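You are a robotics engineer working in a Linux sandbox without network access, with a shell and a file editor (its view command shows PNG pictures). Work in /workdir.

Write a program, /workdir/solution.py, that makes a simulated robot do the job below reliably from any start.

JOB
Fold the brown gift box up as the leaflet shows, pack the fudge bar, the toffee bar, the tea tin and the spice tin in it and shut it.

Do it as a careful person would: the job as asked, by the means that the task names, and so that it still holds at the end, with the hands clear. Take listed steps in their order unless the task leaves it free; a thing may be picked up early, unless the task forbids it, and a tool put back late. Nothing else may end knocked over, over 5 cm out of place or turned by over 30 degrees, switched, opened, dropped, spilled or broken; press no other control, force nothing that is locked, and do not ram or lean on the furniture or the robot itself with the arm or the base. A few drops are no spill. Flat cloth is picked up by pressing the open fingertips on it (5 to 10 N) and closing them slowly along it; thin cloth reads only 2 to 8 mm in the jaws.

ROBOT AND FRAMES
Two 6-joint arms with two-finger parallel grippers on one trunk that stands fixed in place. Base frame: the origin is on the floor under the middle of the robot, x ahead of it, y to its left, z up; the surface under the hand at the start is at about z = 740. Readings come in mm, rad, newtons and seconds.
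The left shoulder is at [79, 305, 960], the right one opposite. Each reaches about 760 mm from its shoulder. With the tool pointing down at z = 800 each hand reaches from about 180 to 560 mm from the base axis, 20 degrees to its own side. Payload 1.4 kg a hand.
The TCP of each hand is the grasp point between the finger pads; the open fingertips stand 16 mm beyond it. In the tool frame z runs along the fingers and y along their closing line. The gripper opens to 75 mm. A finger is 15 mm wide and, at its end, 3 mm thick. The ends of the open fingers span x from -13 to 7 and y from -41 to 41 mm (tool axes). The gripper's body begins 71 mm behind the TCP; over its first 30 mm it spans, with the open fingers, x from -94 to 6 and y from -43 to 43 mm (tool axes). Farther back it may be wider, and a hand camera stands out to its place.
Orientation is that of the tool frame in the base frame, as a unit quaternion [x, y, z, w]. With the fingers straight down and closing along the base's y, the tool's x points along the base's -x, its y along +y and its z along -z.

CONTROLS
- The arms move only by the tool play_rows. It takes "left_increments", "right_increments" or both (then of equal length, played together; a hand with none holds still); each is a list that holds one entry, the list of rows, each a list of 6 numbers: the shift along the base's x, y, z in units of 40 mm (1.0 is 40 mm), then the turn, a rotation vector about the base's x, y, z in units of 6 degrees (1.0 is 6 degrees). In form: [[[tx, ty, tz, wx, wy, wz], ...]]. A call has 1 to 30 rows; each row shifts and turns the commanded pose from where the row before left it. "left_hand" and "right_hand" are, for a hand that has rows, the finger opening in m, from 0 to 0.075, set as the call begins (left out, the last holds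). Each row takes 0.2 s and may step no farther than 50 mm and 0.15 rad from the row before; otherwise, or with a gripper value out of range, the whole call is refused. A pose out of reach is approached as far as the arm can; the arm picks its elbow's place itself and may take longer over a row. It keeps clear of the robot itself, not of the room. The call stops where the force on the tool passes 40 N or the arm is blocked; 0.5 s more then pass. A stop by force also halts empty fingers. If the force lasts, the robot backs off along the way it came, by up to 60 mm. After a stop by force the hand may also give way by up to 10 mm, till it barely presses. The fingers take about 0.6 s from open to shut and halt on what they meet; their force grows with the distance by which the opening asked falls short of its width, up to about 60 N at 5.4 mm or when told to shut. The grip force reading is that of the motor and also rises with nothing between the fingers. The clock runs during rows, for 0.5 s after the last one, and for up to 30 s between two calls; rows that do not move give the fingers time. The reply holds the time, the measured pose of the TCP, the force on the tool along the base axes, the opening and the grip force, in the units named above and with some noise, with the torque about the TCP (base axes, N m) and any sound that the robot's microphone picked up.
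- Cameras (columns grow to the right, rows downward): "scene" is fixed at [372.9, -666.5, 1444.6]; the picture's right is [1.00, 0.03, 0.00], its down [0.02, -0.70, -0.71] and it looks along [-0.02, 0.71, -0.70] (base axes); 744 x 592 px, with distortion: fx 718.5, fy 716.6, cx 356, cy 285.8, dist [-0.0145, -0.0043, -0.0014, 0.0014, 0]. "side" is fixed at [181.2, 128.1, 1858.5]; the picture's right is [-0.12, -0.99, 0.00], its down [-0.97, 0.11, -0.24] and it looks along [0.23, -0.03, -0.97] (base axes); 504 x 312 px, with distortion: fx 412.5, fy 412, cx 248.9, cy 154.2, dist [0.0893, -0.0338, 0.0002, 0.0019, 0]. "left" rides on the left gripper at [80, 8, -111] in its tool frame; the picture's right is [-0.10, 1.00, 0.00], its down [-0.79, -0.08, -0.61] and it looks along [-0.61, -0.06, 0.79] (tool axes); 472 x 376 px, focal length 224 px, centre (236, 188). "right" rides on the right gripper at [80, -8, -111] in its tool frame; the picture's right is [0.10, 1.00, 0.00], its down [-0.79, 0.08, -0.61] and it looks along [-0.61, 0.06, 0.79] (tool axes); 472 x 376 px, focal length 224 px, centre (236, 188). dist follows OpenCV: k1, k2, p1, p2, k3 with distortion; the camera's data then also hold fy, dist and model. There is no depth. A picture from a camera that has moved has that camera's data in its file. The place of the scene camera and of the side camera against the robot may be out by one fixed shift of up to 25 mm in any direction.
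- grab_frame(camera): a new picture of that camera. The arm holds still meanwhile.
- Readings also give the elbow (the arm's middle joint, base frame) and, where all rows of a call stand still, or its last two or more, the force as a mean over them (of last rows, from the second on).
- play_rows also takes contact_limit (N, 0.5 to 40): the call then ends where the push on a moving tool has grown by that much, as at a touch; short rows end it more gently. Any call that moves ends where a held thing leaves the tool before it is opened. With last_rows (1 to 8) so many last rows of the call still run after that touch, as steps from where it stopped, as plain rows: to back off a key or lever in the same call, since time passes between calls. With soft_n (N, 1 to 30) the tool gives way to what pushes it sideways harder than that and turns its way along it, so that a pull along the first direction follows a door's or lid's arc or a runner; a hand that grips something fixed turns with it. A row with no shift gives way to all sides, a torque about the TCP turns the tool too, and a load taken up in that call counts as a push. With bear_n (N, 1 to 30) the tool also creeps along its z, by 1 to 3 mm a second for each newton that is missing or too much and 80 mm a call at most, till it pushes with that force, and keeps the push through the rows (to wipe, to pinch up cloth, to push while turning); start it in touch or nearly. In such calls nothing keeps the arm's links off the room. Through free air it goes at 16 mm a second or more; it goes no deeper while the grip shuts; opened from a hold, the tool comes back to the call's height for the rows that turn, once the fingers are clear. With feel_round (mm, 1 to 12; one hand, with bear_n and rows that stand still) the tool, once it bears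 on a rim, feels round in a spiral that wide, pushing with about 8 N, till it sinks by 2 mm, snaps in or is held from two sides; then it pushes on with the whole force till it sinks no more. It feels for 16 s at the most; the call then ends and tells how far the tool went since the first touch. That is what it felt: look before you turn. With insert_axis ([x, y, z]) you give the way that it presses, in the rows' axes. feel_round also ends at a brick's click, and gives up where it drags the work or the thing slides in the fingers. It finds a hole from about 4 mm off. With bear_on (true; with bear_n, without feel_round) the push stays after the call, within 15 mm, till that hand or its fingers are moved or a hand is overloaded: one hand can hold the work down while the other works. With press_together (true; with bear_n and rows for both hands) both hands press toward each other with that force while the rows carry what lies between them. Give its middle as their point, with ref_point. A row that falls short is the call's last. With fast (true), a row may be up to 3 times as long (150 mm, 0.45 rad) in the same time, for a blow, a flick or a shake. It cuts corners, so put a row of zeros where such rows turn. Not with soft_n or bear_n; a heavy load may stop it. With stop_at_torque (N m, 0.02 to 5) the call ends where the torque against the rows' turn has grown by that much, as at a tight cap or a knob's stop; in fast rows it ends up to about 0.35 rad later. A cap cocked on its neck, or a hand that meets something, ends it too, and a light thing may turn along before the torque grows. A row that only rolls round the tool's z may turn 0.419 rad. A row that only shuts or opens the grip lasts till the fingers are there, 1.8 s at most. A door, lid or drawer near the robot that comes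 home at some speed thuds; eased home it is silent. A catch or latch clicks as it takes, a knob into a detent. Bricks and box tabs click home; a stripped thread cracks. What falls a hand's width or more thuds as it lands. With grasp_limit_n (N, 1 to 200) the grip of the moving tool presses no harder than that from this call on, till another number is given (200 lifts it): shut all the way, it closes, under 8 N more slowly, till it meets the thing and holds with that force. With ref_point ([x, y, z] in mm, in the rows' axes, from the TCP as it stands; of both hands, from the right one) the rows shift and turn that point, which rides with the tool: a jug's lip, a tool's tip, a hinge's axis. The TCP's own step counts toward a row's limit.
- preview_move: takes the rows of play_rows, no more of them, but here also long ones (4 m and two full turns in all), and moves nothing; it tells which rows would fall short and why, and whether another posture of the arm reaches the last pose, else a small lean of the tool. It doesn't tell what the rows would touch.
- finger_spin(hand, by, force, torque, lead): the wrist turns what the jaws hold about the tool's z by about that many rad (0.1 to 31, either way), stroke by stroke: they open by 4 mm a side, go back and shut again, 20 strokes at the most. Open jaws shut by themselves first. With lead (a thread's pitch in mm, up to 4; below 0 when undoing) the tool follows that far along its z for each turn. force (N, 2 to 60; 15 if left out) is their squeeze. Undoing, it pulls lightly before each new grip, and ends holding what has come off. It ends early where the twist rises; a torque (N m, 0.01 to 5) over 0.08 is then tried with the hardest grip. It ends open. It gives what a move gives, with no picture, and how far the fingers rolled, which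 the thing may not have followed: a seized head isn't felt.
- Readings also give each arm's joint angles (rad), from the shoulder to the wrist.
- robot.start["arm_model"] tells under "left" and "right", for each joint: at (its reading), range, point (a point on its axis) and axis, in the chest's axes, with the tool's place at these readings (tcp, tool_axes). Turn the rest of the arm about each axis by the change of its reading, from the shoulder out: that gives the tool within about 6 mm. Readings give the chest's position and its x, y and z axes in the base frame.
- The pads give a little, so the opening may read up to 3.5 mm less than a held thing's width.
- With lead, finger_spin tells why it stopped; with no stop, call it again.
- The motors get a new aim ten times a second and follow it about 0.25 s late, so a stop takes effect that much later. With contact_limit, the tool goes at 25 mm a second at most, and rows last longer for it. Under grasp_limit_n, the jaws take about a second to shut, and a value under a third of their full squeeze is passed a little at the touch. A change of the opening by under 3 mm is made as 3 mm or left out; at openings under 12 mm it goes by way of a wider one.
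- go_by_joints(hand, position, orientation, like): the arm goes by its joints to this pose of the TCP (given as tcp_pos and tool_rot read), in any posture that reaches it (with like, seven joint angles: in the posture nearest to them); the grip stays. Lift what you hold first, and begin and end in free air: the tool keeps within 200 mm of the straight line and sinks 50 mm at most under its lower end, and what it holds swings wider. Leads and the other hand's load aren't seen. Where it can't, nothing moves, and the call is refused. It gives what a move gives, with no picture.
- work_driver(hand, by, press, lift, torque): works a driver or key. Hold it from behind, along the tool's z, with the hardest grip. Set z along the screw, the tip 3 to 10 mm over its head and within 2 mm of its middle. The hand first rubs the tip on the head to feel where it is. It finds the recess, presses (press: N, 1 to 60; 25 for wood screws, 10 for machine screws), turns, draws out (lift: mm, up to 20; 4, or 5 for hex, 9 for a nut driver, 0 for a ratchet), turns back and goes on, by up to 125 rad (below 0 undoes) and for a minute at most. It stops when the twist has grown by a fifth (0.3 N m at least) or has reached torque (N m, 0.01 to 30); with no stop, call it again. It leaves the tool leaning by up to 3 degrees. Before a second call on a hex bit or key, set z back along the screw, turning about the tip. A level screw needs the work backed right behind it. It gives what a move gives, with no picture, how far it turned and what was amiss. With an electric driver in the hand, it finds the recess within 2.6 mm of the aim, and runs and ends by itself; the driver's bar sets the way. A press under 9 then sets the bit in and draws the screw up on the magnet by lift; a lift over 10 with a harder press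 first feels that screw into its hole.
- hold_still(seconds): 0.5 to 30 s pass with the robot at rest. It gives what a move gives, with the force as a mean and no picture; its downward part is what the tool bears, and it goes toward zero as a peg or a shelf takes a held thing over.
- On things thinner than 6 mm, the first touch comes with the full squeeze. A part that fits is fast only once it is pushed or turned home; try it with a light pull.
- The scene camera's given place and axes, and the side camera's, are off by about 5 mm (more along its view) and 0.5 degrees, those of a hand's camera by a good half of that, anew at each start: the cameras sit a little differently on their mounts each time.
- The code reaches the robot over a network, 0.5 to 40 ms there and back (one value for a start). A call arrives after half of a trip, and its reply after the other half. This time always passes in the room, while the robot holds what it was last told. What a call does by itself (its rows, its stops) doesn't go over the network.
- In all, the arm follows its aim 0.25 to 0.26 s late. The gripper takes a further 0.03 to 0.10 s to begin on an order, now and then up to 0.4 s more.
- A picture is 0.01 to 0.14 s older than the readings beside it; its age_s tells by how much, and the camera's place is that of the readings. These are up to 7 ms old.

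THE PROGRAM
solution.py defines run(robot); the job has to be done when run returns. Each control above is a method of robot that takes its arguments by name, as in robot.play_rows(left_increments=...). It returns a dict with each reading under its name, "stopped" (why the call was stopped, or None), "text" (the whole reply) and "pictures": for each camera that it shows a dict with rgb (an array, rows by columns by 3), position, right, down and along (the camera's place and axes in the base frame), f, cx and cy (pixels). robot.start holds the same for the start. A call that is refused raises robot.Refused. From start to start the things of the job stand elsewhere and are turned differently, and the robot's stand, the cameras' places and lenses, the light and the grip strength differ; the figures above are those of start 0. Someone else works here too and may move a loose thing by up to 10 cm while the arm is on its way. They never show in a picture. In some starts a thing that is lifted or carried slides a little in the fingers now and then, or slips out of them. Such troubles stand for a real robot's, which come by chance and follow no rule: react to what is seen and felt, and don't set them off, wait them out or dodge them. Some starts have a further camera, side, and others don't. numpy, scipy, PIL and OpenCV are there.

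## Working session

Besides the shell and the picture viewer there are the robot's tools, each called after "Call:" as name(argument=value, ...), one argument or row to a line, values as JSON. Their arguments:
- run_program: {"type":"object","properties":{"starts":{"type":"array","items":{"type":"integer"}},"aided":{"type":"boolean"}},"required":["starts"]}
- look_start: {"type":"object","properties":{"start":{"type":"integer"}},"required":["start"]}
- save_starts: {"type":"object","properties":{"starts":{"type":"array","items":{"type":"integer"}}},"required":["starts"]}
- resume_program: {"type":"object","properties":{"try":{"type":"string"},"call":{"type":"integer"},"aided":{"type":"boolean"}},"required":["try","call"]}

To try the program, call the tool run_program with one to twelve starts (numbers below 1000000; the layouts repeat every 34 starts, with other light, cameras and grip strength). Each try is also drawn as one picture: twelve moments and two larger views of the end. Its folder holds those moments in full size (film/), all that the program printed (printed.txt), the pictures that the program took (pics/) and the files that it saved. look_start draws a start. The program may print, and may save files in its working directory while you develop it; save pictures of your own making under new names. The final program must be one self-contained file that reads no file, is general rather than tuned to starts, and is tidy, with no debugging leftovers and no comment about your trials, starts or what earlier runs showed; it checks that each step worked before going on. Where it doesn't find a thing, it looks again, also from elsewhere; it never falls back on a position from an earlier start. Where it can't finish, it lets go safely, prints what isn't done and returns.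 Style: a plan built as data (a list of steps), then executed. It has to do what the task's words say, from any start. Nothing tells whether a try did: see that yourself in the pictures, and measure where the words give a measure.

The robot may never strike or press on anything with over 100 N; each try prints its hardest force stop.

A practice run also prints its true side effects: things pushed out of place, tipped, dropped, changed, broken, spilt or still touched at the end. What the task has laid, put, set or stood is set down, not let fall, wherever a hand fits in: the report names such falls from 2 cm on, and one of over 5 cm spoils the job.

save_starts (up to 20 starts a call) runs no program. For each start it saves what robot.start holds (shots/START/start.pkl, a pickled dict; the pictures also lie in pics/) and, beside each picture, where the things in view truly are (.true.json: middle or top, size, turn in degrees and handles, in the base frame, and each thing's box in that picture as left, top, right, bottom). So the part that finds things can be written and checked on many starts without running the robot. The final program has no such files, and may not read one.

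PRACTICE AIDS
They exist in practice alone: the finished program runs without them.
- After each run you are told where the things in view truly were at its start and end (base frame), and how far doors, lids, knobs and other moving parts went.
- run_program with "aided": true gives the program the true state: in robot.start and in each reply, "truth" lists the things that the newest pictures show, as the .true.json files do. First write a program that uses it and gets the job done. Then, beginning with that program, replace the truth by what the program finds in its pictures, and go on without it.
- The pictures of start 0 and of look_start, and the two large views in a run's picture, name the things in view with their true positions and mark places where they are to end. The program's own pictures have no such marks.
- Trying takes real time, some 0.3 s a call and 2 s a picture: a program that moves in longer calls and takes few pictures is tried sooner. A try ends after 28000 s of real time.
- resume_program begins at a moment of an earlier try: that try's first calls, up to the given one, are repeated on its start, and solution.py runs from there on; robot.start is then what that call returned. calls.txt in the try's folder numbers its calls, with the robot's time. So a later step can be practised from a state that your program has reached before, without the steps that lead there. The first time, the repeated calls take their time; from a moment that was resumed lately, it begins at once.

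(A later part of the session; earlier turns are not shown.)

Call:
run_program(
  starts=[212,213,214,215,216,217,218,219,220,221,222,223],
)

```text
start 212: the program ran to its end; ended at 927 s after 557 calls; force stops 0; side effects: none; picture: runs/059_start212/film.png
truly, at the start (base frame, mm): brown gift box middle [443.0, 122.0, 741.0], turned 18.0 degrees; fudge bar middle [390.0, 560.0, 751.0], turned 86.0 degrees; brown gift box inside top [442.0, 123.0, 743.0], turned 18.0 degrees; toffee bar middle [482.0, -229.0, 751.0], turned 98.0 degrees; tea tin middle [482.0, 494.0, 751.0], turned 131.0 degrees; spice tin middle [469.0, -140.0, 751.0], turned 117.0 degrees; brown gift box left lid wing middle [285.0, 289.0, 741.0], turned to 0.0 degrees (shut 90.0, open 0.0); brown gift box left front ear middle [371.0, -12.0, 741.0], turned to -0.0 degrees (shut 90.0, open 0.0); brown gift box left back ear middle [306.0, 187.0, 741.0], turned to 0.0 degrees (shut 90.0, open 0.0); brown gift box lid middle [380.0, 316.0, 741.0], turned to 0.0 degrees (shut 90.0, open 0.0); brown gift box left side middle [338.0, 88.0, 741.0], turned to -0.0 degrees (shut 90.0, open 0.0); brown gift box lid flap middle [351.0, 406.0, 741.0], turned to 0.0 degrees (shut 90.0, open 0.0); brown gift box back wall middle [410.0, 222.0, 741.0], turned to -0.0 degrees (shut 90.0, open 0.0); brown gift box front wall middle [475.0, 22.0, 741.0], turned to -0.0 degrees (shut 90.0, open 0.0); brown gift box wall top middle [484.0, -5.0, 741.0], turned to -0.0 degrees (shut 90.0, open 0.0); brown gift box right lid wing middle [473.0, 350.0, 741.0], turned to 0.0 degrees (shut 90.0, open 0.0)
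truly, at the end (base frame, mm): brown gift box middle [382.0, -32.0, 741.0], turned 0.0 degrees; fudge bar middle [415.0, 6.0, 754.0], turned -91.0 degrees; brown gift box inside top [382.0, -30.0, 743.0], turned 0.0 degrees; toffee bar middle [344.0, -62.0, 754.0], turned 90.0 degrees; tea tin middle [345.0, 6.0, 754.0], turned 11.0 degrees; spice tin middle [415.0, -68.0, 754.0], turned -173.0 degrees; brown gift box wall top middle [381.0, -108.0, 793.0], turned to 89.8 degrees (shut 90.0, open 0.0); brown gift box left front ear middle [327.0, -107.0, 767.0], turned to 89.6 degrees (shut 90.0, open 0.0); brown gift box front wall middle [381.0, -111.0, 767.0], turned to 89.4 degrees (shut 90.0, open 0.0); brown gift box lid flap middle [381.0, -100.0, 774.0], turned to 87.9 degrees (shut 90.0, open 0.0); brown gift box inner wall middle [381.0, -104.0, 767.0], turned to 89.4 degrees (shut 90.0, open 0.0); brown gift box right front ear middle [436.0, -108.0, 767.0], turned to 89.6 degrees (shut 90.0, open 0.0); brown gift box left back ear middle [327.0, 44.0, 767.0], turned to 89.5 degrees (shut 90.0, open 0.0); brown gift box back wall middle [383.0, 48.0, 767.0], turned to 87.5 degrees (shut 90.0, open 0.0); brown gift box lid middle [382.0, -25.0, 794.0], turned to 91.6 degrees (shut 90.0, open 0.0); brown gift box left lid wing middle [303.0, -28.0, 774.0], turned to 92.9 degrees (shut 90.0, open 0.0)
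truly, parts that move: brown gift box left lid wing turns from 90 (shut) to 0 (open) degrees: 0 at the start, 0 to 172 on the way, 92.9 at the end; brown gift box left front ear turns from 90 (shut) to 0 (open) degrees: -0 at the start, -77.5 to 169.3 on the way, 89.6 at the end; brown gift box left back ear turns from 90 (shut) to 0 (open) degrees: 0 at the start, -77.5 to 171 on the way, 89.5 at the end; brown gift box lid turns from 90 (shut) to 0 (open) degrees: 0 at the start, -1.9 to 92.1 on the way, 91.6 at the end; brown gift box left side turns from 90 (shut) to 0 (open) degrees: -0 at the start, -0 to 160.9 on the way, 90.8 at the end; brown gift box lid flap turns from 90 (shut) to 0 (open) degrees: 0 at the start, 0 to 133.8 on the way, 87.9 at the end; brown gift box back wall turns from 90 (shut) to 0 (open) degrees: -0 at the start, -1.9 to 90.5 on the way, 87.5 at the end; brown gift box front wall turns from 90 (shut) to 0 (open) degrees: -0 at the start, -0 to 90.5 on the way, 89.4 at the end
pack the toffee bar: the toffee bar is not between the fingers
The box is folded, packed and shut.

start 213: the program ran to its end; ended at 834 s after 523 calls; force stops 1, the hardest at 40 N; side effects: none; picture: runs/059_start213/film.png
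truly, at the start (base frame, mm): brown gift box middle [439.0, 117.0, 741.0], turned 164.0 degrees; fudge bar middle [443.0, 497.0, 751.0], turned 90.0 degrees; brown gift box inside top [438.0, 115.0, 743.0], turned 164.0 degrees; toffee bar middle [547.0, -190.0, 751.0], turned -177.0 degrees; tea tin middle [572.0, 417.0, 751.0], turned 175.0 degrees; spice tin middle [453.0, -269.0, 751.0], turned 86.0 degrees; brown gift box right side middle [333.0, 148.0, 741.0], turned to -0.0 degrees (shut 90.0, open 0.0); brown gift box right front ear middle [363.0, 248.0, 741.0], turned to -0.0 degrees (shut 90.0, open 0.0); brown gift box right back ear middle [304.0, 48.0, 741.0], turned to 0.0 degrees (shut 90.0, open 0.0); brown gift box front wall middle [468.0, 217.0, 741.0], turned to -0.0 degrees (shut 90.0, open 0.0); brown gift box lid flap middle [354.0, -170.0, 741.0], turned to 0.0 degrees (shut 90.0, open 0.0); brown gift box back wall middle [409.0, 16.0, 741.0], turned to -0.0 degrees (shut 90.0, open 0.0); brown gift box wall top middle [476.0, 245.0, 741.0], turned to -0.0 degrees (shut 90.0, open 0.0); brown gift box inner wall middle [484.0, 272.0, 741.0], turned to -0.0 degrees (shut 90.0, open 0.0); brown gift box right lid wing middle [285.0, -54.0, 741.0], turned to 0.0 degrees (shut 90.0, open 0.0); brown gift box lid middle [381.0, -79.0, 741.0], turned to -0.0 degrees (shut 90.0, open 0.0)
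truly, at the end (base frame, mm): brown gift box middle [383.0, 31.0, 741.0], turned 179.0 degrees; fudge bar middle [344.0, 62.0, 754.0], turned -91.0 degrees; brown gift box inside top [383.0, 30.0, 743.0], turned 179.0 degrees; toffee bar middle [412.0, 2.0, 754.0], turned -90.0 degrees; tea tin middle [417.0, 66.0, 754.0], turned 68.0 degrees; spice tin middle [341.0, -7.0, 754.0], turned -179.0 degrees; brown gift box wall top middle [384.0, 107.0, 793.0], turned to 88.7 degrees (shut 90.0, open 0.0); brown gift box front wall middle [384.0, 111.0, 767.0], turned to 89.4 degrees (shut 90.0, open 0.0); brown gift box inner wall middle [384.0, 104.0, 768.0], turned to 90.5 degrees (shut 90.0, open 0.0); brown gift box lid flap middle [384.0, 99.0, 773.0], turned to 87.7 degrees (shut 90.0, open 0.0); brown gift box left front ear middle [439.0, 107.0, 767.0], turned to 89.6 degrees (shut 90.0, open 0.0); brown gift box right back ear middle [327.0, -44.0, 767.0], turned to 89.4 degrees (shut 90.0, open 0.0); brown gift box back wall middle [382.0, -49.0, 767.0], turned to 87.5 degrees (shut 90.0, open 0.0); brown gift box lid middle [383.0, 24.0, 793.0], turned to 91.9 degrees (shut 90.0, open 0.0); brown gift box right lid wing middle [304.0, 29.0, 774.0], turned to 91.2 degrees (shut 90.0, open 0.0); brown gift box right side middle [299.0, 32.0, 767.0], turned to 89.5 degrees (shut 90.0, open 0.0)
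truly, parts that move: brown gift box right side turns from 90 (shut) to 0 (open) degrees: -0 at the start, -0 to 161 on the way, 89.5 at the end; brown gift box right front ear turns from 90 (shut) to 0 (open) degrees: -0 at the start, -77.7 to 169.3 on the way, 89.6 at the end; brown gift box right back ear turns from 90 (shut) to 0 (open) degrees: 0 at the start, -77.7 to 170 on the way, 89.4 at the end; brown gift box front wall turns from 90 (shut) to 0 (open) degrees: -0 at the start, -0 to 90.5 on the way, 89.4 at the end; brown gift box lid flap turns from 90 (shut) to 0 (open) degrees: 0 at the start, 0 to 131.5 on the way, 87.7 at the end; brown gift box back wall turns from 90 (shut) to 0 (open) degrees: -0 at the start, -1.8 to 90.5 on the way, 87.5 at the end; brown gift box wall top turns from 90 (shut) to 0 (open) degrees: -0 at the start, -0 to 97.9 on the way, 88.7 at the end; brown gift box inner wall turns from 90 (shut) to 0 (open) degrees: -0 at the start, -0 to 114.5 on the way, 90.5 at the end
The box is folded, packed and shut.

start 214: the program ran to its end; ended at 897 s after 561 calls; force stops 1, the hardest at 40 N; side effects: none; picture: runs/059_start214/film.png
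truly, at the start (base frame, mm): brown gift box middle [396.0, 134.0, 741.0], turned 5.0 degrees; fudge bar middle [525.0, 447.0, 751.0], turned -61.0 degrees; brown gift box inside top [396.0, 136.0, 743.0], turned 5.0 degrees; toffee bar middle [386.0, -196.0, 751.0], turned -25.0 degrees; tea tin middle [316.0, 513.0, 751.0], turned -8.0 degrees; spice tin middle [368.0, -387.0, 751.0], turned 88.0 degrees; brown gift box left front ear middle [296.0, 20.0, 741.0], turned to -0.0 degrees (shut 90.0, open 0.0); brown gift box wall top middle [408.0, 1.0, 741.0], turned to -0.0 degrees (shut 90.0, open 0.0); brown gift box inner wall middle [411.0, -27.0, 741.0], turned to -0.0 degrees (shut 90.0, open 0.0); brown gift box front wall middle [405.0, 30.0, 741.0], turned to -0.0 degrees (shut 90.0, open 0.0); brown gift box left side middle [287.0, 124.0, 741.0], turned to -0.0 degrees (shut 90.0, open 0.0); brown gift box left back ear middle [277.0, 228.0, 741.0], turned to 0.0 degrees (shut 90.0, open 0.0); brown gift box back wall middle [386.0, 239.0, 741.0], turned to -0.0 degrees (shut 90.0, open 0.0); brown gift box left lid wing middle [278.0, 332.0, 741.0], turned to 0.0 degrees (shut 90.0, open 0.0); brown gift box lid middle [377.0, 338.0, 741.0], turned to 0.0 degrees (shut 90.0, open 0.0); brown gift box right back ear middle [495.0, 248.0, 741.0], turned to 0.0 degrees (shut 90.0, open 0.0)
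truly, at the end (base frame, mm): brown gift box middle [388.0, -32.0, 741.0], turned -1.0 degrees; fudge bar middle [428.0, 0.0, 754.0], turned -90.0 degrees; brown gift box inside top [388.0, -31.0, 743.0], turned -1.0 degrees; toffee bar middle [351.0, -66.0, 754.0], turned 90.0 degrees; tea tin middle [355.0, 5.0, 754.0], turned -141.0 degrees; spice tin middle [426.0, -78.0, 754.0], turned -166.0 degrees; brown gift box wall top middle [388.0, -108.0, 793.0], turned to 89.3 degrees (shut 90.0, open 0.0); brown gift box left front ear middle [333.0, -107.0, 767.0], turned to 89.6 degrees (shut 90.0, open 0.0); brown gift box lid flap middle [388.0, -99.0, 788.0], turned to 91.2 degrees (shut 90.0, open 0.0); brown gift box front wall middle [388.0, -112.0, 767.0], turned to 89.4 degrees (shut 90.0, open 0.0); brown gift box inner wall middle [388.0, -104.0, 767.0], turned to 89.9 degrees (shut 90.0, open 0.0); brown gift box right front ear middle [443.0, -109.0, 767.0], turned to 89.6 degrees (shut 90.0, open 0.0); brown gift box left back ear middle [334.0, 44.0, 767.0], turned to 89.5 degrees (shut 90.0, open 0.0); brown gift box back wall middle [389.0, 48.0, 767.0], turned to 87.0 degrees (shut 90.0, open 0.0); brown gift box left lid wing middle [310.0, -29.0, 782.0], turned to 93.0 degrees (shut 90.0, open 0.0); brown gift box lid middle [389.0, -24.0, 801.0], turned to 86.6 degrees (shut 90.0, open 0.0)
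truly, parts that move: brown gift box left front ear turns from 90 (shut) to 0 (open) degrees: -0 at the start, -77 to 170.6 on the way, 89.6 at the end; brown gift box wall top turns from 90 (shut) to 0 (open) degrees: -0 at the start, -0 to 98 on the way, 89.3 at the end; brown gift box inner wall turns from 90 (shut) to 0 (open) degrees: -0 at the start, -0 to 113.9 on the way, 89.9 at the end; brown gift box front wall turns from 90 (shut) to 0 (open) degrees: -0 at the start, -0 to 90.5 on the way, 89.4 at the end; brown gift box left side turns from 90 (shut) to 0 (open) degrees: -0 at the start, -0 to 160.7 on the way, 90.5 at the end; brown gift box left back ear turns from 90 (shut) to 0 (open) degrees: 0 at the start, -77 to 171.8 on the way, 89.5 at the end; brown gift box back wall turns from 90 (shut) to 0 (open) degrees: -0 at the start, -1.7 to 90.5 on the way, 87 at the end; brown gift box left lid wing turns from 90 (shut) to 0 (open) degrees: 0 at the start, 0 to 172 on the way, 93 at the end
shut the lid: the lid does not stay shut
shut the lid: the left hand was held up
The box is folded, packed and shut.

start 215: the program ran to its end; ended at 1095 s after 689 calls; force stops 0; side effects: none; picture: runs/059_start215/film.png
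truly, at the start (base frame, mm): brown gift box middle [453.0, 37.0, 741.0], turned -153.0 degrees; fudge bar middle [328.0, 367.0, 751.0], turned 136.0 degrees; brown gift box inside top [454.0, 36.0, 743.0], turned -153.0 degrees; toffee bar middle [347.0, -279.0, 751.0], turned -11.0 degrees; tea tin middle [450.0, 433.0, 751.0], turned -53.0 degrees; spice tin middle [282.0, -441.0, 751.0], turned 99.0 degrees; brown gift box inner wall middle [380.0, 182.0, 741.0], turned to -0.0 degrees (shut 90.0, open 0.0); brown gift box wall top middle [393.0, 156.0, 741.0], turned to -0.0 degrees (shut 90.0, open 0.0); brown gift box front wall middle [406.0, 131.0, 741.0], turned to -0.0 degrees (shut 90.0, open 0.0); brown gift box right back ear middle [403.0, -105.0, 741.0], turned to 0.0 degrees (shut 90.0, open 0.0); brown gift box right side middle [356.0, -12.0, 741.0], turned to -0.0 degrees (shut 90.0, open 0.0); brown gift box right front ear middle [308.0, 81.0, 741.0], turned to -0.0 degrees (shut 90.0, open 0.0); brown gift box left front ear middle [504.0, 180.0, 741.0], turned to -0.0 degrees (shut 90.0, open 0.0); brown gift box right lid wing middle [459.0, -193.0, 741.0], turned to 0.0 degrees (shut 90.0, open 0.0); brown gift box back wall middle [501.0, -56.0, 741.0], turned to -0.0 degrees (shut 90.0, open 0.0); brown gift box left side middle [551.0, 87.0, 741.0], turned to -0.0 degrees (shut 90.0, open 0.0)
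truly, at the end (base frame, mm): brown gift box middle [385.0, 30.0, 741.0], turned -180.0 degrees; fudge bar middle [345.0, 62.0, 754.0], turned 90.0 degrees; brown gift box inside top [385.0, 29.0, 743.0], turned -180.0 degrees; toffee bar middle [419.0, -4.0, 754.0], turned 90.0 degrees; tea tin middle [467.0, 402.0, 765.0], turned 5.0 degrees; spice tin middle [282.0, -441.0, 751.0], turned 99.0 degrees; brown gift box lid flap middle [385.0, -215.0, 865.0], turned to 69.2 degrees (shut 90.0, open 0.0); brown gift box right lid wing middle [306.0, -148.0, 825.0], turned to 91.6 degrees (shut 90.0, open 0.0); brown gift box lid middle [385.0, -156.0, 807.0], turned to -0.3 degrees (shut 90.0, open 0.0); brown gift box left lid wing middle [463.0, -148.0, 825.0], turned to 93.8 degrees (shut 90.0, open 0.0); brown gift box wall top middle [384.0, 106.0, 793.0], turned to 89.5 degrees (shut 90.0, open 0.0); brown gift box right front ear middle [330.0, 106.0, 767.0], turned to 89.6 degrees (shut 90.0, open 0.0); brown gift box front wall middle [384.0, 110.0, 767.0], turned to 89.4 degrees (shut 90.0, open 0.0); brown gift box inner wall middle [384.0, 103.0, 767.0], turned to 89.7 degrees (shut 90.0, open 0.0); brown gift box left front ear middle [439.0, 106.0, 767.0], turned to 89.6 degrees (shut 90.0, open 0.0); brown gift box back wall middle [385.0, -71.0, 755.0], turned to 31.5 degrees (shut 90.0, open 0.0)
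truly, parts that move: brown gift box inner wall turns from 90 (shut) to 0 (open) degrees: -0 at the start, -0 to 111.5 on the way, 89.7 at the end; brown gift box wall top turns from 90 (shut) to 0 (open) degrees: -0 at the start, -0 to 97.9 on the way, 89.5 at the end; brown gift box front wall turns from 90 (shut) to 0 (open) degrees: -0 at the start, -0 to 90.5 on the way, 89.4 at the end; brown gift box right back ear turns from 90 (shut) to 0 (open) degrees: 0 at the start, -78.5 to 171.8 on the way, 87.4 at the end; brown gift box right side turns from 90 (shut) to 0 (open) degrees: -0 at the start, -0 to 161.1 on the way, 90.3 at the end; brown gift box right front ear turns from 90 (shut) to 0 (open) degrees: -0 at the start, -78.5 to 169.2 on the way, 89.6 at the end; brown gift box left front ear turns from 90 (shut) to 0 (open) degrees: -0 at the start, -75.7 to 172 on the way, 89.6 at the end; brown gift box right lid wing turns from 90 (shut) to 0 (open) degrees: 0 at the start, 0 to 172 on the way, 91.6 at the end
pack the tea tin: the tea tin is not between the fingers
pack the tea tin: the tea tin does not stay put
pack the tea tin: the tea tin is not between the fingers
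pack the tea tin: the tea tin does not stay put
pack the tea tin: the tea tin is not between the fingers
pack the tea tin: the tea tin does not stay put
Not done: pack the tea tin, pack the spice tin, shut the lid

start 216: the program ran to its end; ended at 967 s after 637 calls; force stops 1, the hardest at 40 N; side effects: none; picture: runs/059_start216/film.png
truly, at the start (base frame, mm): brown gift box middle [460.0, 65.0, 741.0], turned 143.0 degrees; fudge bar middle [503.0, 307.0, 751.0], turned 139.0 degrees; brown gift box inside top [459.0, 63.0, 743.0], turned 143.0 degrees; toffee bar middle [711.0, -298.0, 751.0], turned -97.0 degrees; tea tin middle [629.0, 309.0, 751.0], turned -63.0 degrees; spice tin middle [515.0, -340.0, 751.0], turned 26.0 degrees; brown gift box right front ear middle [437.0, 215.0, 741.0], turned to -0.0 degrees (shut 90.0, open 0.0); brown gift box lid flap middle [278.0, -173.0, 741.0], turned to 0.0 degrees (shut 90.0, open 0.0); brown gift box left lid wing middle [413.0, -160.0, 741.0], turned to 0.0 degrees (shut 90.0, open 0.0); brown gift box right side middle [373.0, 131.0, 741.0], turned to -0.0 degrees (shut 90.0, open 0.0)
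truly, at the end (base frame, mm): brown gift box middle [386.0, 30.0, 741.0], turned -179.0 degrees; fudge bar middle [347.0, 62.0, 754.0], turned 90.0 degrees; brown gift box inside top [386.0, 28.0, 743.0], turned -179.0 degrees; toffee bar middle [419.0, -2.0, 754.0], turned 90.0 degrees; tea tin middle [420.0, 64.0, 754.0], turned -155.0 degrees; spice tin middle [348.0, -9.0, 754.0], turned 124.0 degrees; brown gift box wall top middle [385.0, 106.0, 792.0], turned to 90.8 degrees (shut 90.0, open 0.0); brown gift box right front ear middle [330.0, 105.0, 767.0], turned to 89.6 degrees (shut 90.0, open 0.0); brown gift box front wall middle [385.0, 109.0, 767.0], turned to 89.4 degrees (shut 90.0, open 0.0); brown gift box inner wall middle [385.0, 102.0, 767.0], turned to 88.4 degrees (shut 90.0, open 0.0); brown gift box lid flap middle [385.0, 98.0, 773.0], turned to 87.7 degrees (shut 90.0, open 0.0); brown gift box left front ear middle [440.0, 106.0, 767.0], turned to 89.6 degrees (shut 90.0, open 0.0); brown gift box right back ear middle [331.0, -47.0, 767.0], turned to 89.5 degrees (shut 90.0, open 0.0); brown gift box back wall middle [386.0, -50.0, 767.0], turned to 87.5 degrees (shut 90.0, open 0.0); brown gift box lid middle [386.0, 23.0, 793.0], turned to 91.9 degrees (shut 90.0, open 0.0); brown gift box right lid wing middle [306.0, 25.0, 774.0], turned to 90.3 degrees (shut 90.0, open 0.0)
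truly, parts that move: brown gift box right front ear turns from 90 (shut) to 0 (open) degrees: -0 at the start, -77.5 to 171.8 on the way, 89.6 at the end; brown gift box lid flap turns from 90 (shut) to 0 (open) degrees: 0 at the start, 0 to 134 on the way, 87.7 at the end; brown gift box left lid wing turns from 90 (shut) to 0 (open) degrees: 0 at the start, 0 to 172 on the way, 92.7 at the end; brown gift box right side turns from 90 (shut) to 0 (open) degrees: -0 at the start, -0 to 160.8 on the way, 90.3 at the end; brown gift box wall top turns from 90 (shut) to 0 (open) degrees: -0 at the start, -0.1 to 97.4 on the way, 90.8 at the end; brown gift box front wall turns from 90 (shut) to 0 (open) degrees: -0 at the start, -0 to 90.5 on the way, 89.4 at the end; brown gift box inner wall turns from 90 (shut) to 0 (open) degrees: -0 at the start, -0 to 108.7 on the way, 88.4 at the end; brown gift box right back ear turns from 90 (shut) to 0 (open) degrees: 0 at the start, -77.4 to 168.3 on the way, 89.5 at the end
fold the near side up: the near side is not between the fingers
The box is folded, packed and shut.

start 217: the program ran to its end; ended at 1012 s after 622 calls; force stops 0; side effects: none; picture: runs/059_start217/film.png
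truly, at the start (base frame, mm): brown gift box middle [456.0, 40.0, 741.0], turned -44.0 degrees; fudge bar middle [650.0, 379.0, 751.0], turned 25.0 degrees; brown gift box inside top [457.0, 41.0, 743.0], turned -44.0 degrees; toffee bar middle [365.0, -286.0, 751.0], turned 74.0 degrees; tea tin middle [437.0, 303.0, 751.0], turned -140.0 degrees; spice tin middle [550.0, -225.0, 751.0], turned 171.0 degrees; brown gift box left side middle [377.0, 116.0, 741.0], turned to -0.0 degrees (shut 90.0, open 0.0); brown gift box left back ear middle [449.0, 191.0, 741.0], turned to 0.0 degrees (shut 90.0, open 0.0); brown gift box left front ear middle [304.0, 40.0, 741.0], turned to -0.0 degrees (shut 90.0, open 0.0); brown gift box inner wall middle [343.0, -77.0, 741.0], turned to -0.0 degrees (shut 90.0, open 0.0); brown gift box left lid wing middle [528.0, 258.0, 741.0], turned to 0.0 degrees (shut 90.0, open 0.0); brown gift box wall top middle [363.0, -57.0, 741.0], turned to -0.0 degrees (shut 90.0, open 0.0); brown gift box front wall middle [383.0, -36.0, 741.0], turned to -0.0 degrees (shut 90.0, open 0.0); brown gift box back wall middle [528.0, 115.0, 741.0], turned to -0.0 degrees (shut 90.0, open 0.0); brown gift box right front ear middle [462.0, -112.0, 741.0], turned to -0.0 degrees (shut 90.0, open 0.0); brown gift box lid middle [597.0, 187.0, 741.0], turned to 0.0 degrees (shut 90.0, open 0.0)
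truly, at the end (base frame, mm): brown gift box middle [386.0, -31.0, 741.0], turned 0.0 degrees; fudge bar middle [418.0, 6.0, 754.0], turned -90.0 degrees; brown gift box inside top [386.0, -30.0, 743.0], turned 0.0 degrees; toffee bar middle [347.0, -57.0, 754.0], turned 90.0 degrees; tea tin middle [349.0, 12.0, 754.0], turned 128.0 degrees; spice tin middle [421.0, -53.0, 754.0], turned -111.0 degrees; brown gift box wall top middle [386.0, -107.0, 793.0], turned to 90.2 degrees (shut 90.0, open 0.0); brown gift box left front ear middle [331.0, -107.0, 767.0], turned to 89.6 degrees (shut 90.0, open 0.0); brown gift box front wall middle [386.0, -111.0, 767.0], turned to 89.4 degrees (shut 90.0, open 0.0); brown gift box lid flap middle [386.0, -99.0, 774.0], turned to 87.9 degrees (shut 90.0, open 0.0); brown gift box inner wall middle [386.0, -104.0, 767.0], turned to 89.0 degrees (shut 90.0, open 0.0); brown gift box right front ear middle [440.0, -107.0, 767.0], turned to 89.6 degrees (shut 90.0, open 0.0); brown gift box left back ear middle [330.0, 45.0, 767.0], turned to 89.5 degrees (shut 90.0, open 0.0); brown gift box back wall middle [386.0, 49.0, 767.0], turned to 87.4 degrees (shut 90.0, open 0.0); brown gift box lid middle [386.0, -24.0, 794.0], turned to 91.6 degrees (shut 90.0, open 0.0); brown gift box left lid wing middle [306.0, -28.0, 774.0], turned to 91.0 degrees (shut 90.0, open 0.0)
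truly, parts that move: brown gift box left side turns from 90 (shut) to 0 (open) degrees: -0 at the start, -0 to 161 on the way, 90.2 at the end; brown gift box left back ear turns from 90 (shut) to 0 (open) degrees: 0 at the start, -77.8 to 171.9 on the way, 89.5 at the end; brown gift box left front ear turns from 90 (shut) to 0 (open) degrees: -0 at the start, -77.8 to 168.8 on the way, 89.6 at the end; brown gift box inner wall turns from 90 (shut) to 0 (open) degrees: -0 at the start, -0 to 113.8 on the way, 89 at the end; brown gift box left lid wing turns from 90 (shut) to 0 (open) degrees: 0 at the start, 0 to 172 on the way, 91 at the end; brown gift box wall top turns from 90 (shut) to 0 (open) degrees: -0 at the start, -0 to 97.9 on the way, 90.2 at the end; brown gift box front wall turns from 90 (shut) to 0 (open) degrees: -0 at the start, -0 to 90.5 on the way, 89.4 at the end; brown gift box back wall turns from 90 (shut) to 0 (open) degrees: -0 at the start, -1.8 to 90.5 on the way, 87.4 at the end
pack the spice tin: the spice tin is not between the fingers
The box is folded, packed and shut.

start 218: the program ran to its end; ended at 877 s after 549 calls; force stops 0; side effects: none; picture: runs/059_start218/film.png
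truly, at the start (base frame, mm): brown gift box middle [468.0, -61.0, 741.0], turned 145.0 degrees; fudge bar middle [551.0, 259.0, 751.0], turned -104.0 degrees; brown gift box inside top [467.0, -62.0, 743.0], turned 145.0 degrees; toffee bar middle [445.0, -437.0, 751.0], turned 138.0 degrees; tea tin middle [422.0, 381.0, 751.0], turned -106.0 degrees; spice tin middle [279.0, -388.0, 751.0], turned 41.0 degrees; brown gift box lid middle [351.0, -229.0, 741.0], turned to 0.0 degrees (shut 90.0, open 0.0); brown gift box right lid wing middle [268.0, -175.0, 741.0], turned to 0.0 degrees (shut 90.0, open 0.0); brown gift box lid flap middle [297.0, -306.0, 741.0], turned to 0.0 degrees (shut 90.0, open 0.0); brown gift box back wall middle [408.0, -147.0, 741.0], turned to -0.0 degrees (shut 90.0, open 0.0); brown gift box right front ear middle [438.0, 88.0, 741.0], turned to -0.0 degrees (shut 90.0, open 0.0); brown gift box right side middle [378.0, 2.0, 741.0], turned to -0.0 degrees (shut 90.0, open 0.0); brown gift box left lid wing middle [431.0, -288.0, 741.0], turned to 0.0 degrees (shut 90.0, open 0.0); brown gift box right back ear middle [319.0, -84.0, 741.0], turned to 0.0 degrees (shut 90.0, open 0.0); brown gift box left back ear middle [498.0, -209.0, 741.0], turned to 0.0 degrees (shut 90.0, open 0.0); brown gift box front wall middle [528.0, 25.0, 741.0], turned to -0.0 degrees (shut 90.0, open 0.0)
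truly, at the end (base frame, mm): brown gift box middle [383.0, 31.0, 741.0], turned -180.0 degrees; fudge bar middle [343.0, 62.0, 754.0], turned 90.0 degrees; tea tin middle [417.0, 67.0, 754.0], turned 155.0 degrees; spice tin middle [344.0, -9.0, 754.0], turned 174.0 degrees; brown gift box wall top middle [383.0, 107.0, 793.0], turned to 89.3 degrees (shut 90.0, open 0.0); brown gift box front wall middle [383.0, 110.0, 767.0], turned to 89.4 degrees (shut 90.0, open 0.0); brown gift box lid flap middle [383.0, 98.0, 773.0], turned to 87.8 degrees (shut 90.0, open 0.0); brown gift box inner wall middle [383.0, 103.0, 767.0], turned to 89.9 degrees (shut 90.0, open 0.0); brown gift box left front ear middle [438.0, 107.0, 767.0], turned to 89.6 degrees (shut 90.0, open 0.0); brown gift box right back ear middle [327.0, -45.0, 767.0], turned to 89.5 degrees (shut 90.0, open 0.0); brown gift box back wall middle [383.0, -50.0, 767.0], turned to 87.5 degrees (shut 90.0, open 0.0); brown gift box lid middle [383.0, 23.0, 793.0], turned to 91.8 degrees (shut 90.0, open 0.0); brown gift box right lid wing middle [304.0, 27.0, 774.0], turned to 92.7 degrees (shut 90.0, open 0.0); brown gift box right side middle [299.0, 31.0, 767.0], turned to 90.0 degrees (shut 90.0, open 0.0); brown gift box left back ear middle [439.0, -45.0, 767.0], turned to 89.4 degrees (shut 90.0, open 0.0); brown gift box left lid wing middle [461.0, 27.0, 774.0], turned to 92.7 degrees (shut 90.0, open 0.0)
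truly, parts that move: brown gift box lid turns from 90 (shut) to 0 (open) degrees: 0 at the start, -2.4 to 92.1 on the way, 91.8 at the end; brown gift box right lid wing turns from 90 (shut) to 0 (open) degrees: 0 at the start, 0 to 172 on the way, 92.7 at the end; brown gift box lid flap turns from 90 (shut) to 0 (open) degrees: 0 at the start, 0 to 134.2 on the way, 87.8 at the end; brown gift box back wall turns from 90 (shut) to 0 (open) degrees: -0 at the start, -1.7 to 90.5 on the way, 87.5 at the end; brown gift box right front ear turns from 90 (shut) to 0 (open) degrees: -0 at the start, -78.2 to 169.4 on the way, 89.6 at the end; brown gift box right side turns from 90 (shut) to 0 (open) degrees: -0 at the start, -0 to 161 on the way, 90 at the end; brown gift box left lid wing turns from 90 (shut) to 0 (open) degrees: 0 at the start, 0 to 172 on the way, 92.7 at the end; brown gift box right back ear turns from 90 (shut) to 0 (open) degrees: 0 at the start, -78.2 to 170.3 on the way, 89.5 at the end
The box is folded, packed and shut.

start 219: the program ran to its end; ended at 986 s after 622 calls; force stops 0; side effects: none; picture: runs/059_start219/film.png
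truly, at the start (base frame, mm): brown gift box middle [549.0, 63.0, 741.0], turned 25.0 degrees; fudge bar middle [437.0, 422.0, 751.0], turned -3.0 degrees; brown gift box inside top [548.0, 65.0, 743.0], turned 25.0 degrees; toffee bar middle [390.0, -151.0, 751.0], turned 124.0 degrees; tea tin middle [615.0, 491.0, 751.0], turned -5.0 degrees; spice tin middle [478.0, -276.0, 751.0], turned -26.0 degrees; brown gift box left lid wing middle [372.0, 211.0, 741.0], turned to 0.0 degrees (shut 90.0, open 0.0); brown gift box lid middle [464.0, 249.0, 741.0], turned to 0.0 degrees (shut 90.0, open 0.0); brown gift box left back ear middle [406.0, 113.0, 741.0], turned to 0.0 degrees (shut 90.0, open 0.0); brown gift box lid flap middle [424.0, 336.0, 741.0], turned to 0.0 degrees (shut 90.0, open 0.0); brown gift box back wall middle [505.0, 159.0, 741.0], turned to -0.0 degrees (shut 90.0, open 0.0); brown gift box right lid wing middle [553.0, 293.0, 741.0], turned to 0.0 degrees (shut 90.0, open 0.0); brown gift box left side middle [449.0, 18.0, 741.0], turned to -0.0 degrees (shut 90.0, open 0.0); brown gift box right back ear middle [605.0, 204.0, 741.0], turned to 0.0 degrees (shut 90.0, open 0.0); brown gift box right side middle [648.0, 109.0, 741.0], turned to -0.0 degrees (shut 90.0, open 0.0); brown gift box left front ear middle [493.0, -78.0, 741.0], turned to -0.0 degrees (shut 90.0, open 0.0)
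truly, at the end (base frame, mm): brown gift box middle [383.0, -32.0, 741.0], turned 0.0 degrees; fudge bar middle [414.0, 3.0, 754.0], turned -90.0 degrees; brown gift box inside top [383.0, -30.0, 743.0], turned 0.0 degrees; toffee bar middle [343.0, -59.0, 754.0], turned -90.0 degrees; tea tin middle [348.0, 6.0, 754.0], turned -103.0 degrees; spice tin middle [418.0, -71.0, 754.0], turned 78.0 degrees; brown gift box wall top middle [383.0, -108.0, 793.0], turned to 88.7 degrees (shut 90.0, open 0.0); brown gift box left front ear middle [329.0, -108.0, 767.0], turned to 89.6 degrees (shut 90.0, open 0.0); brown gift box front wall middle [383.0, -111.0, 767.0], turned to 89.4 degrees (shut 90.0, open 0.0); brown gift box inner wall middle [383.0, -104.0, 768.0], turned to 90.5 degrees (shut 90.0, open 0.0); brown gift box lid flap middle [383.0, -99.0, 773.0], turned to 87.8 degrees (shut 90.0, open 0.0); brown gift box right front ear middle [438.0, -108.0, 767.0], turned to 89.6 degrees (shut 90.0, open 0.0); brown gift box left back ear middle [328.0, 44.0, 767.0], turned to 89.5 degrees (shut 90.0, open 0.0); brown gift box back wall middle [383.0, 49.0, 767.0], turned to 87.5 degrees (shut 90.0, open 0.0); brown gift box lid middle [383.0, -24.0, 793.0], turned to 91.8 degrees (shut 90.0, open 0.0); brown gift box left lid wing middle [305.0, -28.0, 774.0], turned to 93.1 degrees (shut 90.0, open 0.0)
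truly, parts that move: brown gift box left lid wing turns from 90 (shut) to 0 (open) degrees: 0 at the start, 0 to 172 on the way, 93.1 at the end; brown gift box lid turns from 90 (shut) to 0 (open) degrees: 0 at the start, -1.1 to 93.5 on the way, 91.8 at the end; brown gift box left back ear turns from 90 (shut) to 0 (open) degrees: 0 at the start, -78.1 to 170.6 on the way, 89.5 at the end; brown gift box lid flap turns from 90 (shut) to 0 (open) degrees: 0 at the start, 0 to 133.4 on the way, 87.8 at the end; brown gift box back wall turns from 90 (shut) to 0 (open) degrees: -0 at the start, -1.7 to 90.5 on the way, 87.5 at the end; brown gift box right lid wing turns from 90 (shut) to 0 (open) degrees: 0 at the start, 0 to 172 on the way, 93 at the end; brown gift box left side turns from 90 (shut) to 0 (open) degrees: -0 at the start, -0 to 161 on the way, 90.4 at the end; brown gift box right back ear turns from 90 (shut) to 0 (open) degrees: 0 at the start, -76.5 to 164 on the way, 89.4 at the end
pack the tea tin: the left hand was held up
The box is folded, packed and shut.

start 220: the program ran to its end; ended at 1129 s after 683 calls; force stops 3, the hardest at 40 N; side effects: none; picture: runs/059_start220/film.png
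truly, at the start (base frame, mm): brown gift box middle [434.0, -24.0, 741.0], turned -7.0 degrees; fudge bar middle [488.0, 325.0, 751.0], turned 163.0 degrees; brown gift box inside top [434.0, -22.0, 743.0], turned -7.0 degrees; toffee bar middle [454.0, -302.0, 751.0], turned -47.0 degrees; tea tin middle [492.0, 403.0, 751.0], turned -104.0 degrees; spice tin middle [334.0, -289.0, 751.0], turned -165.0 degrees; brown gift box left back ear middle [337.0, 92.0, 741.0], turned to 0.0 degrees (shut 90.0, open 0.0); brown gift box left lid wing middle [359.0, 194.0, 741.0], turned to 0.0 degrees (shut 90.0, open 0.0); brown gift box lid middle [457.0, 179.0, 741.0], turned to 0.0 degrees (shut 90.0, open 0.0); brown gift box back wall middle [446.0, 80.0, 741.0], turned to -0.0 degrees (shut 90.0, open 0.0); brown gift box left side middle [325.0, -11.0, 741.0], turned to -0.0 degrees (shut 90.0, open 0.0); brown gift box lid flap middle [468.0, 273.0, 741.0], turned to 0.0 degrees (shut 90.0, open 0.0); brown gift box right lid wing middle [556.0, 171.0, 741.0], turned to 0.0 degrees (shut 90.0, open 0.0); brown gift box left front ear middle [313.0, -116.0, 741.0], turned to -0.0 degrees (shut 90.0, open 0.0); brown gift box right back ear middle [554.0, 67.0, 741.0], turned to 0.0 degrees (shut 90.0, open 0.0); brown gift box front wall middle [422.0, -128.0, 741.0], turned to -0.0 degrees (shut 90.0, open 0.0)
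truly, at the end (base frame, mm): brown gift box middle [395.0, -36.0, 741.0], turned 2.0 degrees; fudge bar middle [428.0, -14.0, 754.0], turned 92.0 degrees; brown gift box inside top [395.0, -35.0, 743.0], turned 2.0 degrees; toffee bar middle [356.0, -37.0, 754.0], turned -90.0 degrees; tea tin middle [417.0, -197.0, 751.0], turned 148.0 degrees; spice tin middle [429.0, -75.0, 754.0], turned -77.0 degrees; brown gift box inner wall middle [399.0, -156.0, 782.0], turned to 64.9 degrees (shut 90.0, open 0.0); brown gift box wall top middle [399.0, -167.0, 758.0], turned to 39.1 degrees (shut 90.0, open 0.0); brown gift box left front ear middle [342.0, -120.0, 767.0], turned to 77.9 degrees (shut 90.0, open 0.0); brown gift box front wall middle [398.0, -140.0, 748.0], turned to 15.3 degrees (shut 90.0, open 0.0); brown gift box lid flap middle [397.0, -108.0, 777.0], turned to 77.3 degrees (shut 90.0, open 0.0); brown gift box right front ear middle [453.0, -117.0, 767.0], turned to 77.9 degrees (shut 90.0, open 0.0); brown gift box left back ear middle [338.0, 38.0, 767.0], turned to 89.4 degrees (shut 90.0, open 0.0); brown gift box back wall middle [393.0, 44.0, 767.0], turned to 87.4 degrees (shut 90.0, open 0.0); brown gift box left lid wing middle [317.0, -35.0, 775.0], turned to 93.1 degrees (shut 90.0, open 0.0); brown gift box left side middle [311.0, -39.0, 767.0], turned to 89.1 degrees (shut 90.0, open 0.0)
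truly, parts that move: brown gift box left back ear turns from 90 (shut) to 0 (open) degrees: 0 at the start, -77.9 to 171 on the way, 89.4 at the end; brown gift box left lid wing turns from 90 (shut) to 0 (open) degrees: 0 at the start, 0 to 172 on the way, 93.1 at the end; brown gift box lid turns from 90 (shut) to 0 (open) degrees: 0 at the start, -1.1 to 94.3 on the way, 90.8 at the end; brown gift box back wall turns from 90 (shut) to 0 (open) degrees: -0 at the start, -2 to 90.6 on the way, 87.4 at the end; brown gift box left side turns from 90 (shut) to 0 (open) degrees: -0 at the start, -0 to 160.9 on the way, 89.1 at the end; brown gift box lid flap turns from 90 (shut) to 0 (open) degrees: 0 at the start, 0 to 134 on the way, 77.3 at the end; brown gift box right lid wing turns from 90 (shut) to 0 (open) degrees: 0 at the start, 0 to 172 on the way, 92.7 at the end; brown gift box left front ear turns from 90 (shut) to 0 (open) degrees: -0 at the start, -77.9 to 169 on the way, 77.9 at the end
lock the front wall: the right hand was held up
lock the front wall: the right hand was held up
lock the front wall: the tabs have not clicked home
lock the front wall: the right hand was held up
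pack the tea tin: the left hand cannot reach
pack the spice tin: the spice tin is not where it was put
The box is folded, packed and shut.

start 221: the program ran to its end; ended at 894 s after 570 calls; force stops 2, the hardest at 40 N; side effects: none; picture: runs/059_start221/film.png
truly, at the start (base frame, mm): brown gift box middle [385.0, 202.0, 741.0], turned 150.0 degrees; fudge bar middle [375.0, 422.0, 751.0], turned -123.0 degrees; brown gift box inside top [384.0, 200.0, 743.0], turned 150.0 degrees; toffee bar middle [291.0, -214.0, 751.0], turned 79.0 degrees; tea tin middle [279.0, 452.0, 751.0], turned -119.0 degrees; spice tin middle [353.0, -451.0, 751.0], turned 105.0 degrees; brown gift box lid flap middle [234.0, -56.0, 741.0], turned to 0.0 degrees (shut 90.0, open 0.0); brown gift box lid middle [282.0, 26.0, 741.0], turned to -0.0 degrees (shut 90.0, open 0.0); brown gift box left lid wing middle [366.0, -27.0, 741.0], turned to 0.0 degrees (shut 90.0, open 0.0); brown gift box right lid wing middle [195.0, 73.0, 741.0], turned to 0.0 degrees (shut 90.0, open 0.0); brown gift box right side middle [290.0, 257.0, 741.0], turned to 0.0 degrees (shut 90.0, open 0.0); brown gift box back wall middle [332.0, 111.0, 741.0], turned to -0.0 degrees (shut 90.0, open 0.0); brown gift box right front ear middle [344.0, 348.0, 741.0], turned to -0.0 degrees (shut 90.0, open 0.0); brown gift box right back ear middle [238.0, 167.0, 741.0], turned to 0.0 degrees (shut 90.0, open 0.0); brown gift box left back ear middle [427.0, 56.0, 741.0], turned to 0.0 degrees (shut 90.0, open 0.0); brown gift box front wall middle [438.0, 292.0, 741.0], turned to -0.0 degrees (shut 90.0, open 0.0)
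truly, at the end (base frame, mm): brown gift box middle [385.0, 28.0, 741.0], turned 180.0 degrees; fudge bar middle [346.0, 56.0, 754.0], turned 89.0 degrees; brown gift box inside top [385.0, 26.0, 743.0], turned 180.0 degrees; toffee bar middle [419.0, -6.0, 754.0], turned 90.0 degrees; tea tin middle [420.0, 63.0, 754.0], turned 96.0 degrees; spice tin middle [349.0, -13.0, 754.0], turned -131.0 degrees; brown gift box wall top middle [385.0, 104.0, 793.0], turned to 89.6 degrees (shut 90.0, open 0.0); brown gift box front wall middle [385.0, 107.0, 767.0], turned to 89.4 degrees (shut 90.0, open 0.0); brown gift box lid flap middle [385.0, 95.0, 773.0], turned to 87.7 degrees (shut 90.0, open 0.0); brown gift box left front ear middle [440.0, 104.0, 767.0], turned to 89.6 degrees (shut 90.0, open 0.0); brown gift box right back ear middle [330.0, -48.0, 767.0], turned to 89.5 degrees (shut 90.0, open 0.0); brown gift box back wall middle [385.0, -53.0, 767.0], turned to 87.5 degrees (shut 90.0, open 0.0); brown gift box left back ear middle [441.0, -48.0, 767.0], turned to 89.5 degrees (shut 90.0, open 0.0); brown gift box lid middle [385.0, 20.0, 793.0], turned to 91.9 degrees (shut 90.0, open 0.0); brown gift box right lid wing middle [307.0, 24.0, 774.0], turned to 93.0 degrees (shut 90.0, open 0.0); brown gift box right side middle [301.0, 28.0, 767.0], turned to 90.5 degrees (shut 90.0, open 0.0)
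truly, parts that move: brown gift box lid flap turns from 90 (shut) to 0 (open) degrees: 0 at the start, 0 to 131.7 on the way, 87.7 at the end; brown gift box lid turns from 90 (shut) to 0 (open) degrees: -0 at the start, -0.7 to 94.5 on the way, 91.9 at the end; brown gift box left lid wing turns from 90 (shut) to 0 (open) degrees: 0 at the start, 0 to 172 on the way, 97 at the end; brown gift box right lid wing turns from 90 (shut) to 0 (open) degrees: 0 at the start, 0 to 172 on the way, 93 at the end; brown gift box right side turns from 90 (shut) to 0 (open) degrees: 0 at the start, 0 to 160.7 on the way, 90.5 at the end; brown gift box back wall turns from 90 (shut) to 0 (open) degrees: -0 at the start, -1.9 to 90.5 on the way, 87.5 at the end; brown gift box right front ear turns from 90 (shut) to 0 (open) degrees: -0 at the start, -76.8 to 170.7 on the way, 89.6 at the end; brown gift box right back ear turns from 90 (shut) to 0 (open) degrees: 0 at the start, -76.8 to 169.7 on the way, 89.5 at the end
The box is folded, packed and shut.

start 222: the program ran to its end; ended at 900 s after 577 calls; force stops 0; side effects: none; picture: runs/059_start222/film.png
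truly, at the start (base frame, mm): brown gift box middle [452.0, -73.0, 741.0], turned -165.0 degrees; fudge bar middle [564.0, 143.0, 751.0], turned -55.0 degrees; brown gift box inside top [452.0, -75.0, 743.0], turned -165.0 degrees; toffee bar middle [315.0, -590.0, 751.0], turned -63.0 degrees; tea tin middle [370.0, 235.0, 751.0], turned -39.0 degrees; spice tin middle [342.0, -382.0, 751.0], turned -20.0 degrees; brown gift box right lid wing middle [411.0, -300.0, 741.0], turned to 0.0 degrees (shut 90.0, open 0.0); brown gift box right back ear middle [374.0, -203.0, 741.0], turned to 0.0 degrees (shut 90.0, open 0.0); brown gift box inner wall middle [409.0, 83.0, 741.0], turned to -0.0 degrees (shut 90.0, open 0.0); brown gift box right front ear middle [318.0, -1.0, 741.0], turned to -0.0 degrees (shut 90.0, open 0.0); brown gift box wall top middle [416.0, 55.0, 741.0], turned to -0.0 degrees (shut 90.0, open 0.0); brown gift box front wall middle [424.0, 28.0, 741.0], turned to -0.0 degrees (shut 90.0, open 0.0); brown gift box lid middle [506.0, -270.0, 741.0], turned to 0.0 degrees (shut 90.0, open 0.0); brown gift box back wall middle [480.0, -174.0, 741.0], turned to -0.0 degrees (shut 90.0, open 0.0); brown gift box lid flap middle [531.0, -362.0, 741.0], turned to 0.0 degrees (shut 90.0, open 0.0); brown gift box right side middle [346.0, -103.0, 741.0], turned to -0.0 degrees (shut 90.0, open 0.0)
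truly, at the end (base frame, mm): brown gift box middle [382.0, 31.0, 741.0], turned 180.0 degrees; fudge bar middle [344.0, 64.0, 754.0], turned -90.0 degrees; brown gift box inside top [382.0, 29.0, 743.0], turned 180.0 degrees; toffee bar middle [413.0, -3.0, 754.0], turned 90.0 degrees; tea tin middle [417.0, 67.0, 754.0], turned -115.0 degrees; spice tin middle [341.0, -9.0, 754.0], turned 83.0 degrees; brown gift box wall top middle [382.0, 107.0, 793.0], turned to 89.7 degrees (shut 90.0, open 0.0); brown gift box right front ear middle [327.0, 107.0, 767.0], turned to 89.6 degrees (shut 90.0, open 0.0); brown gift box front wall middle [382.0, 110.0, 767.0], turned to 89.4 degrees (shut 90.0, open 0.0); brown gift box lid flap middle [382.0, 98.0, 774.0], turned to 88.0 degrees (shut 90.0, open 0.0); brown gift box inner wall middle [382.0, 103.0, 767.0], turned to 89.5 degrees (shut 90.0, open 0.0); brown gift box left front ear middle [437.0, 106.0, 767.0], turned to 89.6 degrees (shut 90.0, open 0.0); brown gift box right back ear middle [326.0, -45.0, 767.0], turned to 89.4 degrees (shut 90.0, open 0.0); brown gift box back wall middle [381.0, -49.0, 767.0], turned to 87.5 degrees (shut 90.0, open 0.0); brown gift box lid middle [382.0, 24.0, 794.0], turned to 91.6 degrees (shut 90.0, open 0.0); brown gift box right lid wing middle [303.0, 27.0, 774.0], turned to 93.3 degrees (shut 90.0, open 0.0)
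truly, parts that move: brown gift box right lid wing turns from 90 (shut) to 0 (open) degrees: 0 at the start, 0 to 172 on the way, 93.3 at the end; brown gift box right back ear turns from 90 (shut) to 0 (open) degrees: 0 at the start, -75.8 to 171.8 on the way, 89.4 at the end; brown gift box inner wall turns from 90 (shut) to 0 (open) degrees: -0 at the start, -0 to 114.1 on the way, 89.5 at the end; brown gift box right front ear turns from 90 (shut) to 0 (open) degrees: -0 at the start, -75.9 to 169.8 on the way, 89.6 at the end; brown gift box wall top turns from 90 (shut) to 0 (open) degrees: -0 at the start, -0 to 98 on the way, 89.7 at the end; brown gift box front wall turns from 90 (shut) to 0 (open) degrees: -0 at the start, -0 to 90.5 on the way, 89.4 at the end; brown gift box lid turns from 90 (shut) to 0 (open) degrees: 0 at the start, -0.9 to 92.1 on the way, 91.6 at the end; brown gift box back wall turns from 90 (shut) to 0 (open) degrees: -0 at the start, -2.3 to 90.5 on the way, 87.5 at the end
The box is folded, packed and shut.

start 223: the program ran to its end; ended at 1010 s after 634 calls; force stops 1, the hardest at 40 N; side effects: none; picture: runs/059_start223/film.png
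truly, at the start (base frame, mm): brown gift box middle [469.0, -20.0, 741.0], turned 148.0 degrees; fudge bar middle [361.0, 398.0, 751.0], turned 120.0 degrees; brown gift box inside top [468.0, -21.0, 743.0], turned 148.0 degrees; toffee bar middle [453.0, -414.0, 751.0], turned 139.0 degrees; tea tin middle [483.0, 259.0, 751.0], turned -129.0 degrees; spice tin middle [586.0, -231.0, 751.0], turned 81.0 degrees; brown gift box right lid wing middle [275.0, -144.0, 741.0], turned to 0.0 degrees (shut 90.0, open 0.0); brown gift box lid middle [361.0, -193.0, 741.0], turned to 0.0 degrees (shut 90.0, open 0.0); brown gift box right back ear middle [321.0, -51.0, 741.0], turned to 0.0 degrees (shut 90.0, open 0.0); brown gift box back wall middle [414.0, -109.0, 741.0], turned to -0.0 degrees (shut 90.0, open 0.0); brown gift box lid flap middle [311.0, -274.0, 741.0], turned to 0.0 degrees (shut 90.0, open 0.0); brown gift box right front ear middle [431.0, 127.0, 741.0], turned to -0.0 degrees (shut 90.0, open 0.0); brown gift box right side middle [376.0, 38.0, 741.0], turned to -0.0 degrees (shut 90.0, open 0.0); brown gift box left lid wing middle [443.0, -249.0, 741.0], turned to 0.0 degrees (shut 90.0, open 0.0); brown gift box left back ear middle [507.0, -166.0, 741.0], turned to 0.0 degrees (shut 90.0, open 0.0); brown gift box front wall middle [524.0, 69.0, 741.0], turned to -0.0 degrees (shut 90.0, open 0.0)
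truly, at the end (base frame, mm): brown gift box middle [381.0, 30.0, 741.0], turned 179.0 degrees; fudge bar middle [343.0, 64.0, 754.0], turned 89.0 degrees; brown gift box inside top [381.0, 28.0, 743.0], turned 179.0 degrees; toffee bar middle [412.0, -4.0, 754.0], turned -91.0 degrees; tea tin middle [415.0, 65.0, 754.0], turned 136.0 degrees; spice tin middle [341.0, -10.0, 754.0], turned 164.0 degrees; brown gift box wall top middle [382.0, 106.0, 793.0], turned to 89.5 degrees (shut 90.0, open 0.0); brown gift box front wall middle [382.0, 109.0, 767.0], turned to 89.4 degrees (shut 90.0, open 0.0); brown gift box lid flap middle [382.0, 97.0, 774.0], turned to 87.9 degrees (shut 90.0, open 0.0); brown gift box inner wall middle [382.0, 102.0, 767.0], turned to 89.7 degrees (shut 90.0, open 0.0); brown gift box left front ear middle [437.0, 105.0, 767.0], turned to 89.6 degrees (shut 90.0, open 0.0); brown gift box right back ear middle [325.0, -46.0, 767.0], turned to 89.4 degrees (shut 90.0, open 0.0); brown gift box back wall middle [380.0, -51.0, 767.0], turned to 87.5 degrees (shut 90.0, open 0.0); brown gift box lid middle [381.0, 22.0, 794.0], turned to 91.7 degrees (shut 90.0, open 0.0); brown gift box right lid wing middle [302.0, 27.0, 774.0], turned to 92.3 degrees (shut 90.0, open 0.0); brown gift box right side middle [297.0, 30.0, 767.0], turned to 89.6 degrees (shut 90.0, open 0.0)
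truly, parts that move: brown gift box right lid wing turns from 90 (shut) to 0 (open) degrees: 0 at the start, 0 to 172 on the way, 92.3 at the end; brown gift box lid turns from 90 (shut) to 0 (open) degrees: 0 at the start, -1.3 to 92.1 on the way, 91.7 at the end; brown gift box right back ear turns from 90 (shut) to 0 (open) degrees: 0 at the start, -77.8 to 169.4 on the way, 89.4 at the end; brown gift box back wall turns from 90 (shut) to 0 (open) degrees: -0 at the start, -1.6 to 90.5 on the way, 87.5 at the end; brown gift box lid flap turns from 90 (shut) to 0 (open) degrees: 0 at the start, 0 to 131.2 on the way, 87.9 at the end; brown gift box right front ear turns from 90 (shut) to 0 (open) degrees: -0 at the start, -77.8 to 170.6 on the way, 89.6 at the end; brown gift box right side turns from 90 (shut) to 0 (open) degrees: -0 at the start, -0 to 160.9 on the way, 89.6 at the end; brown gift box left lid wing turns from 90 (shut) to 0 (open) degrees: 0 at the start, 0 to 172 on the way, 92.3 at the end
fold the back wall up: the back wall does not stay up
fold the back wall up: the back wall does not stay up
The box is folded, packed and shut.
```

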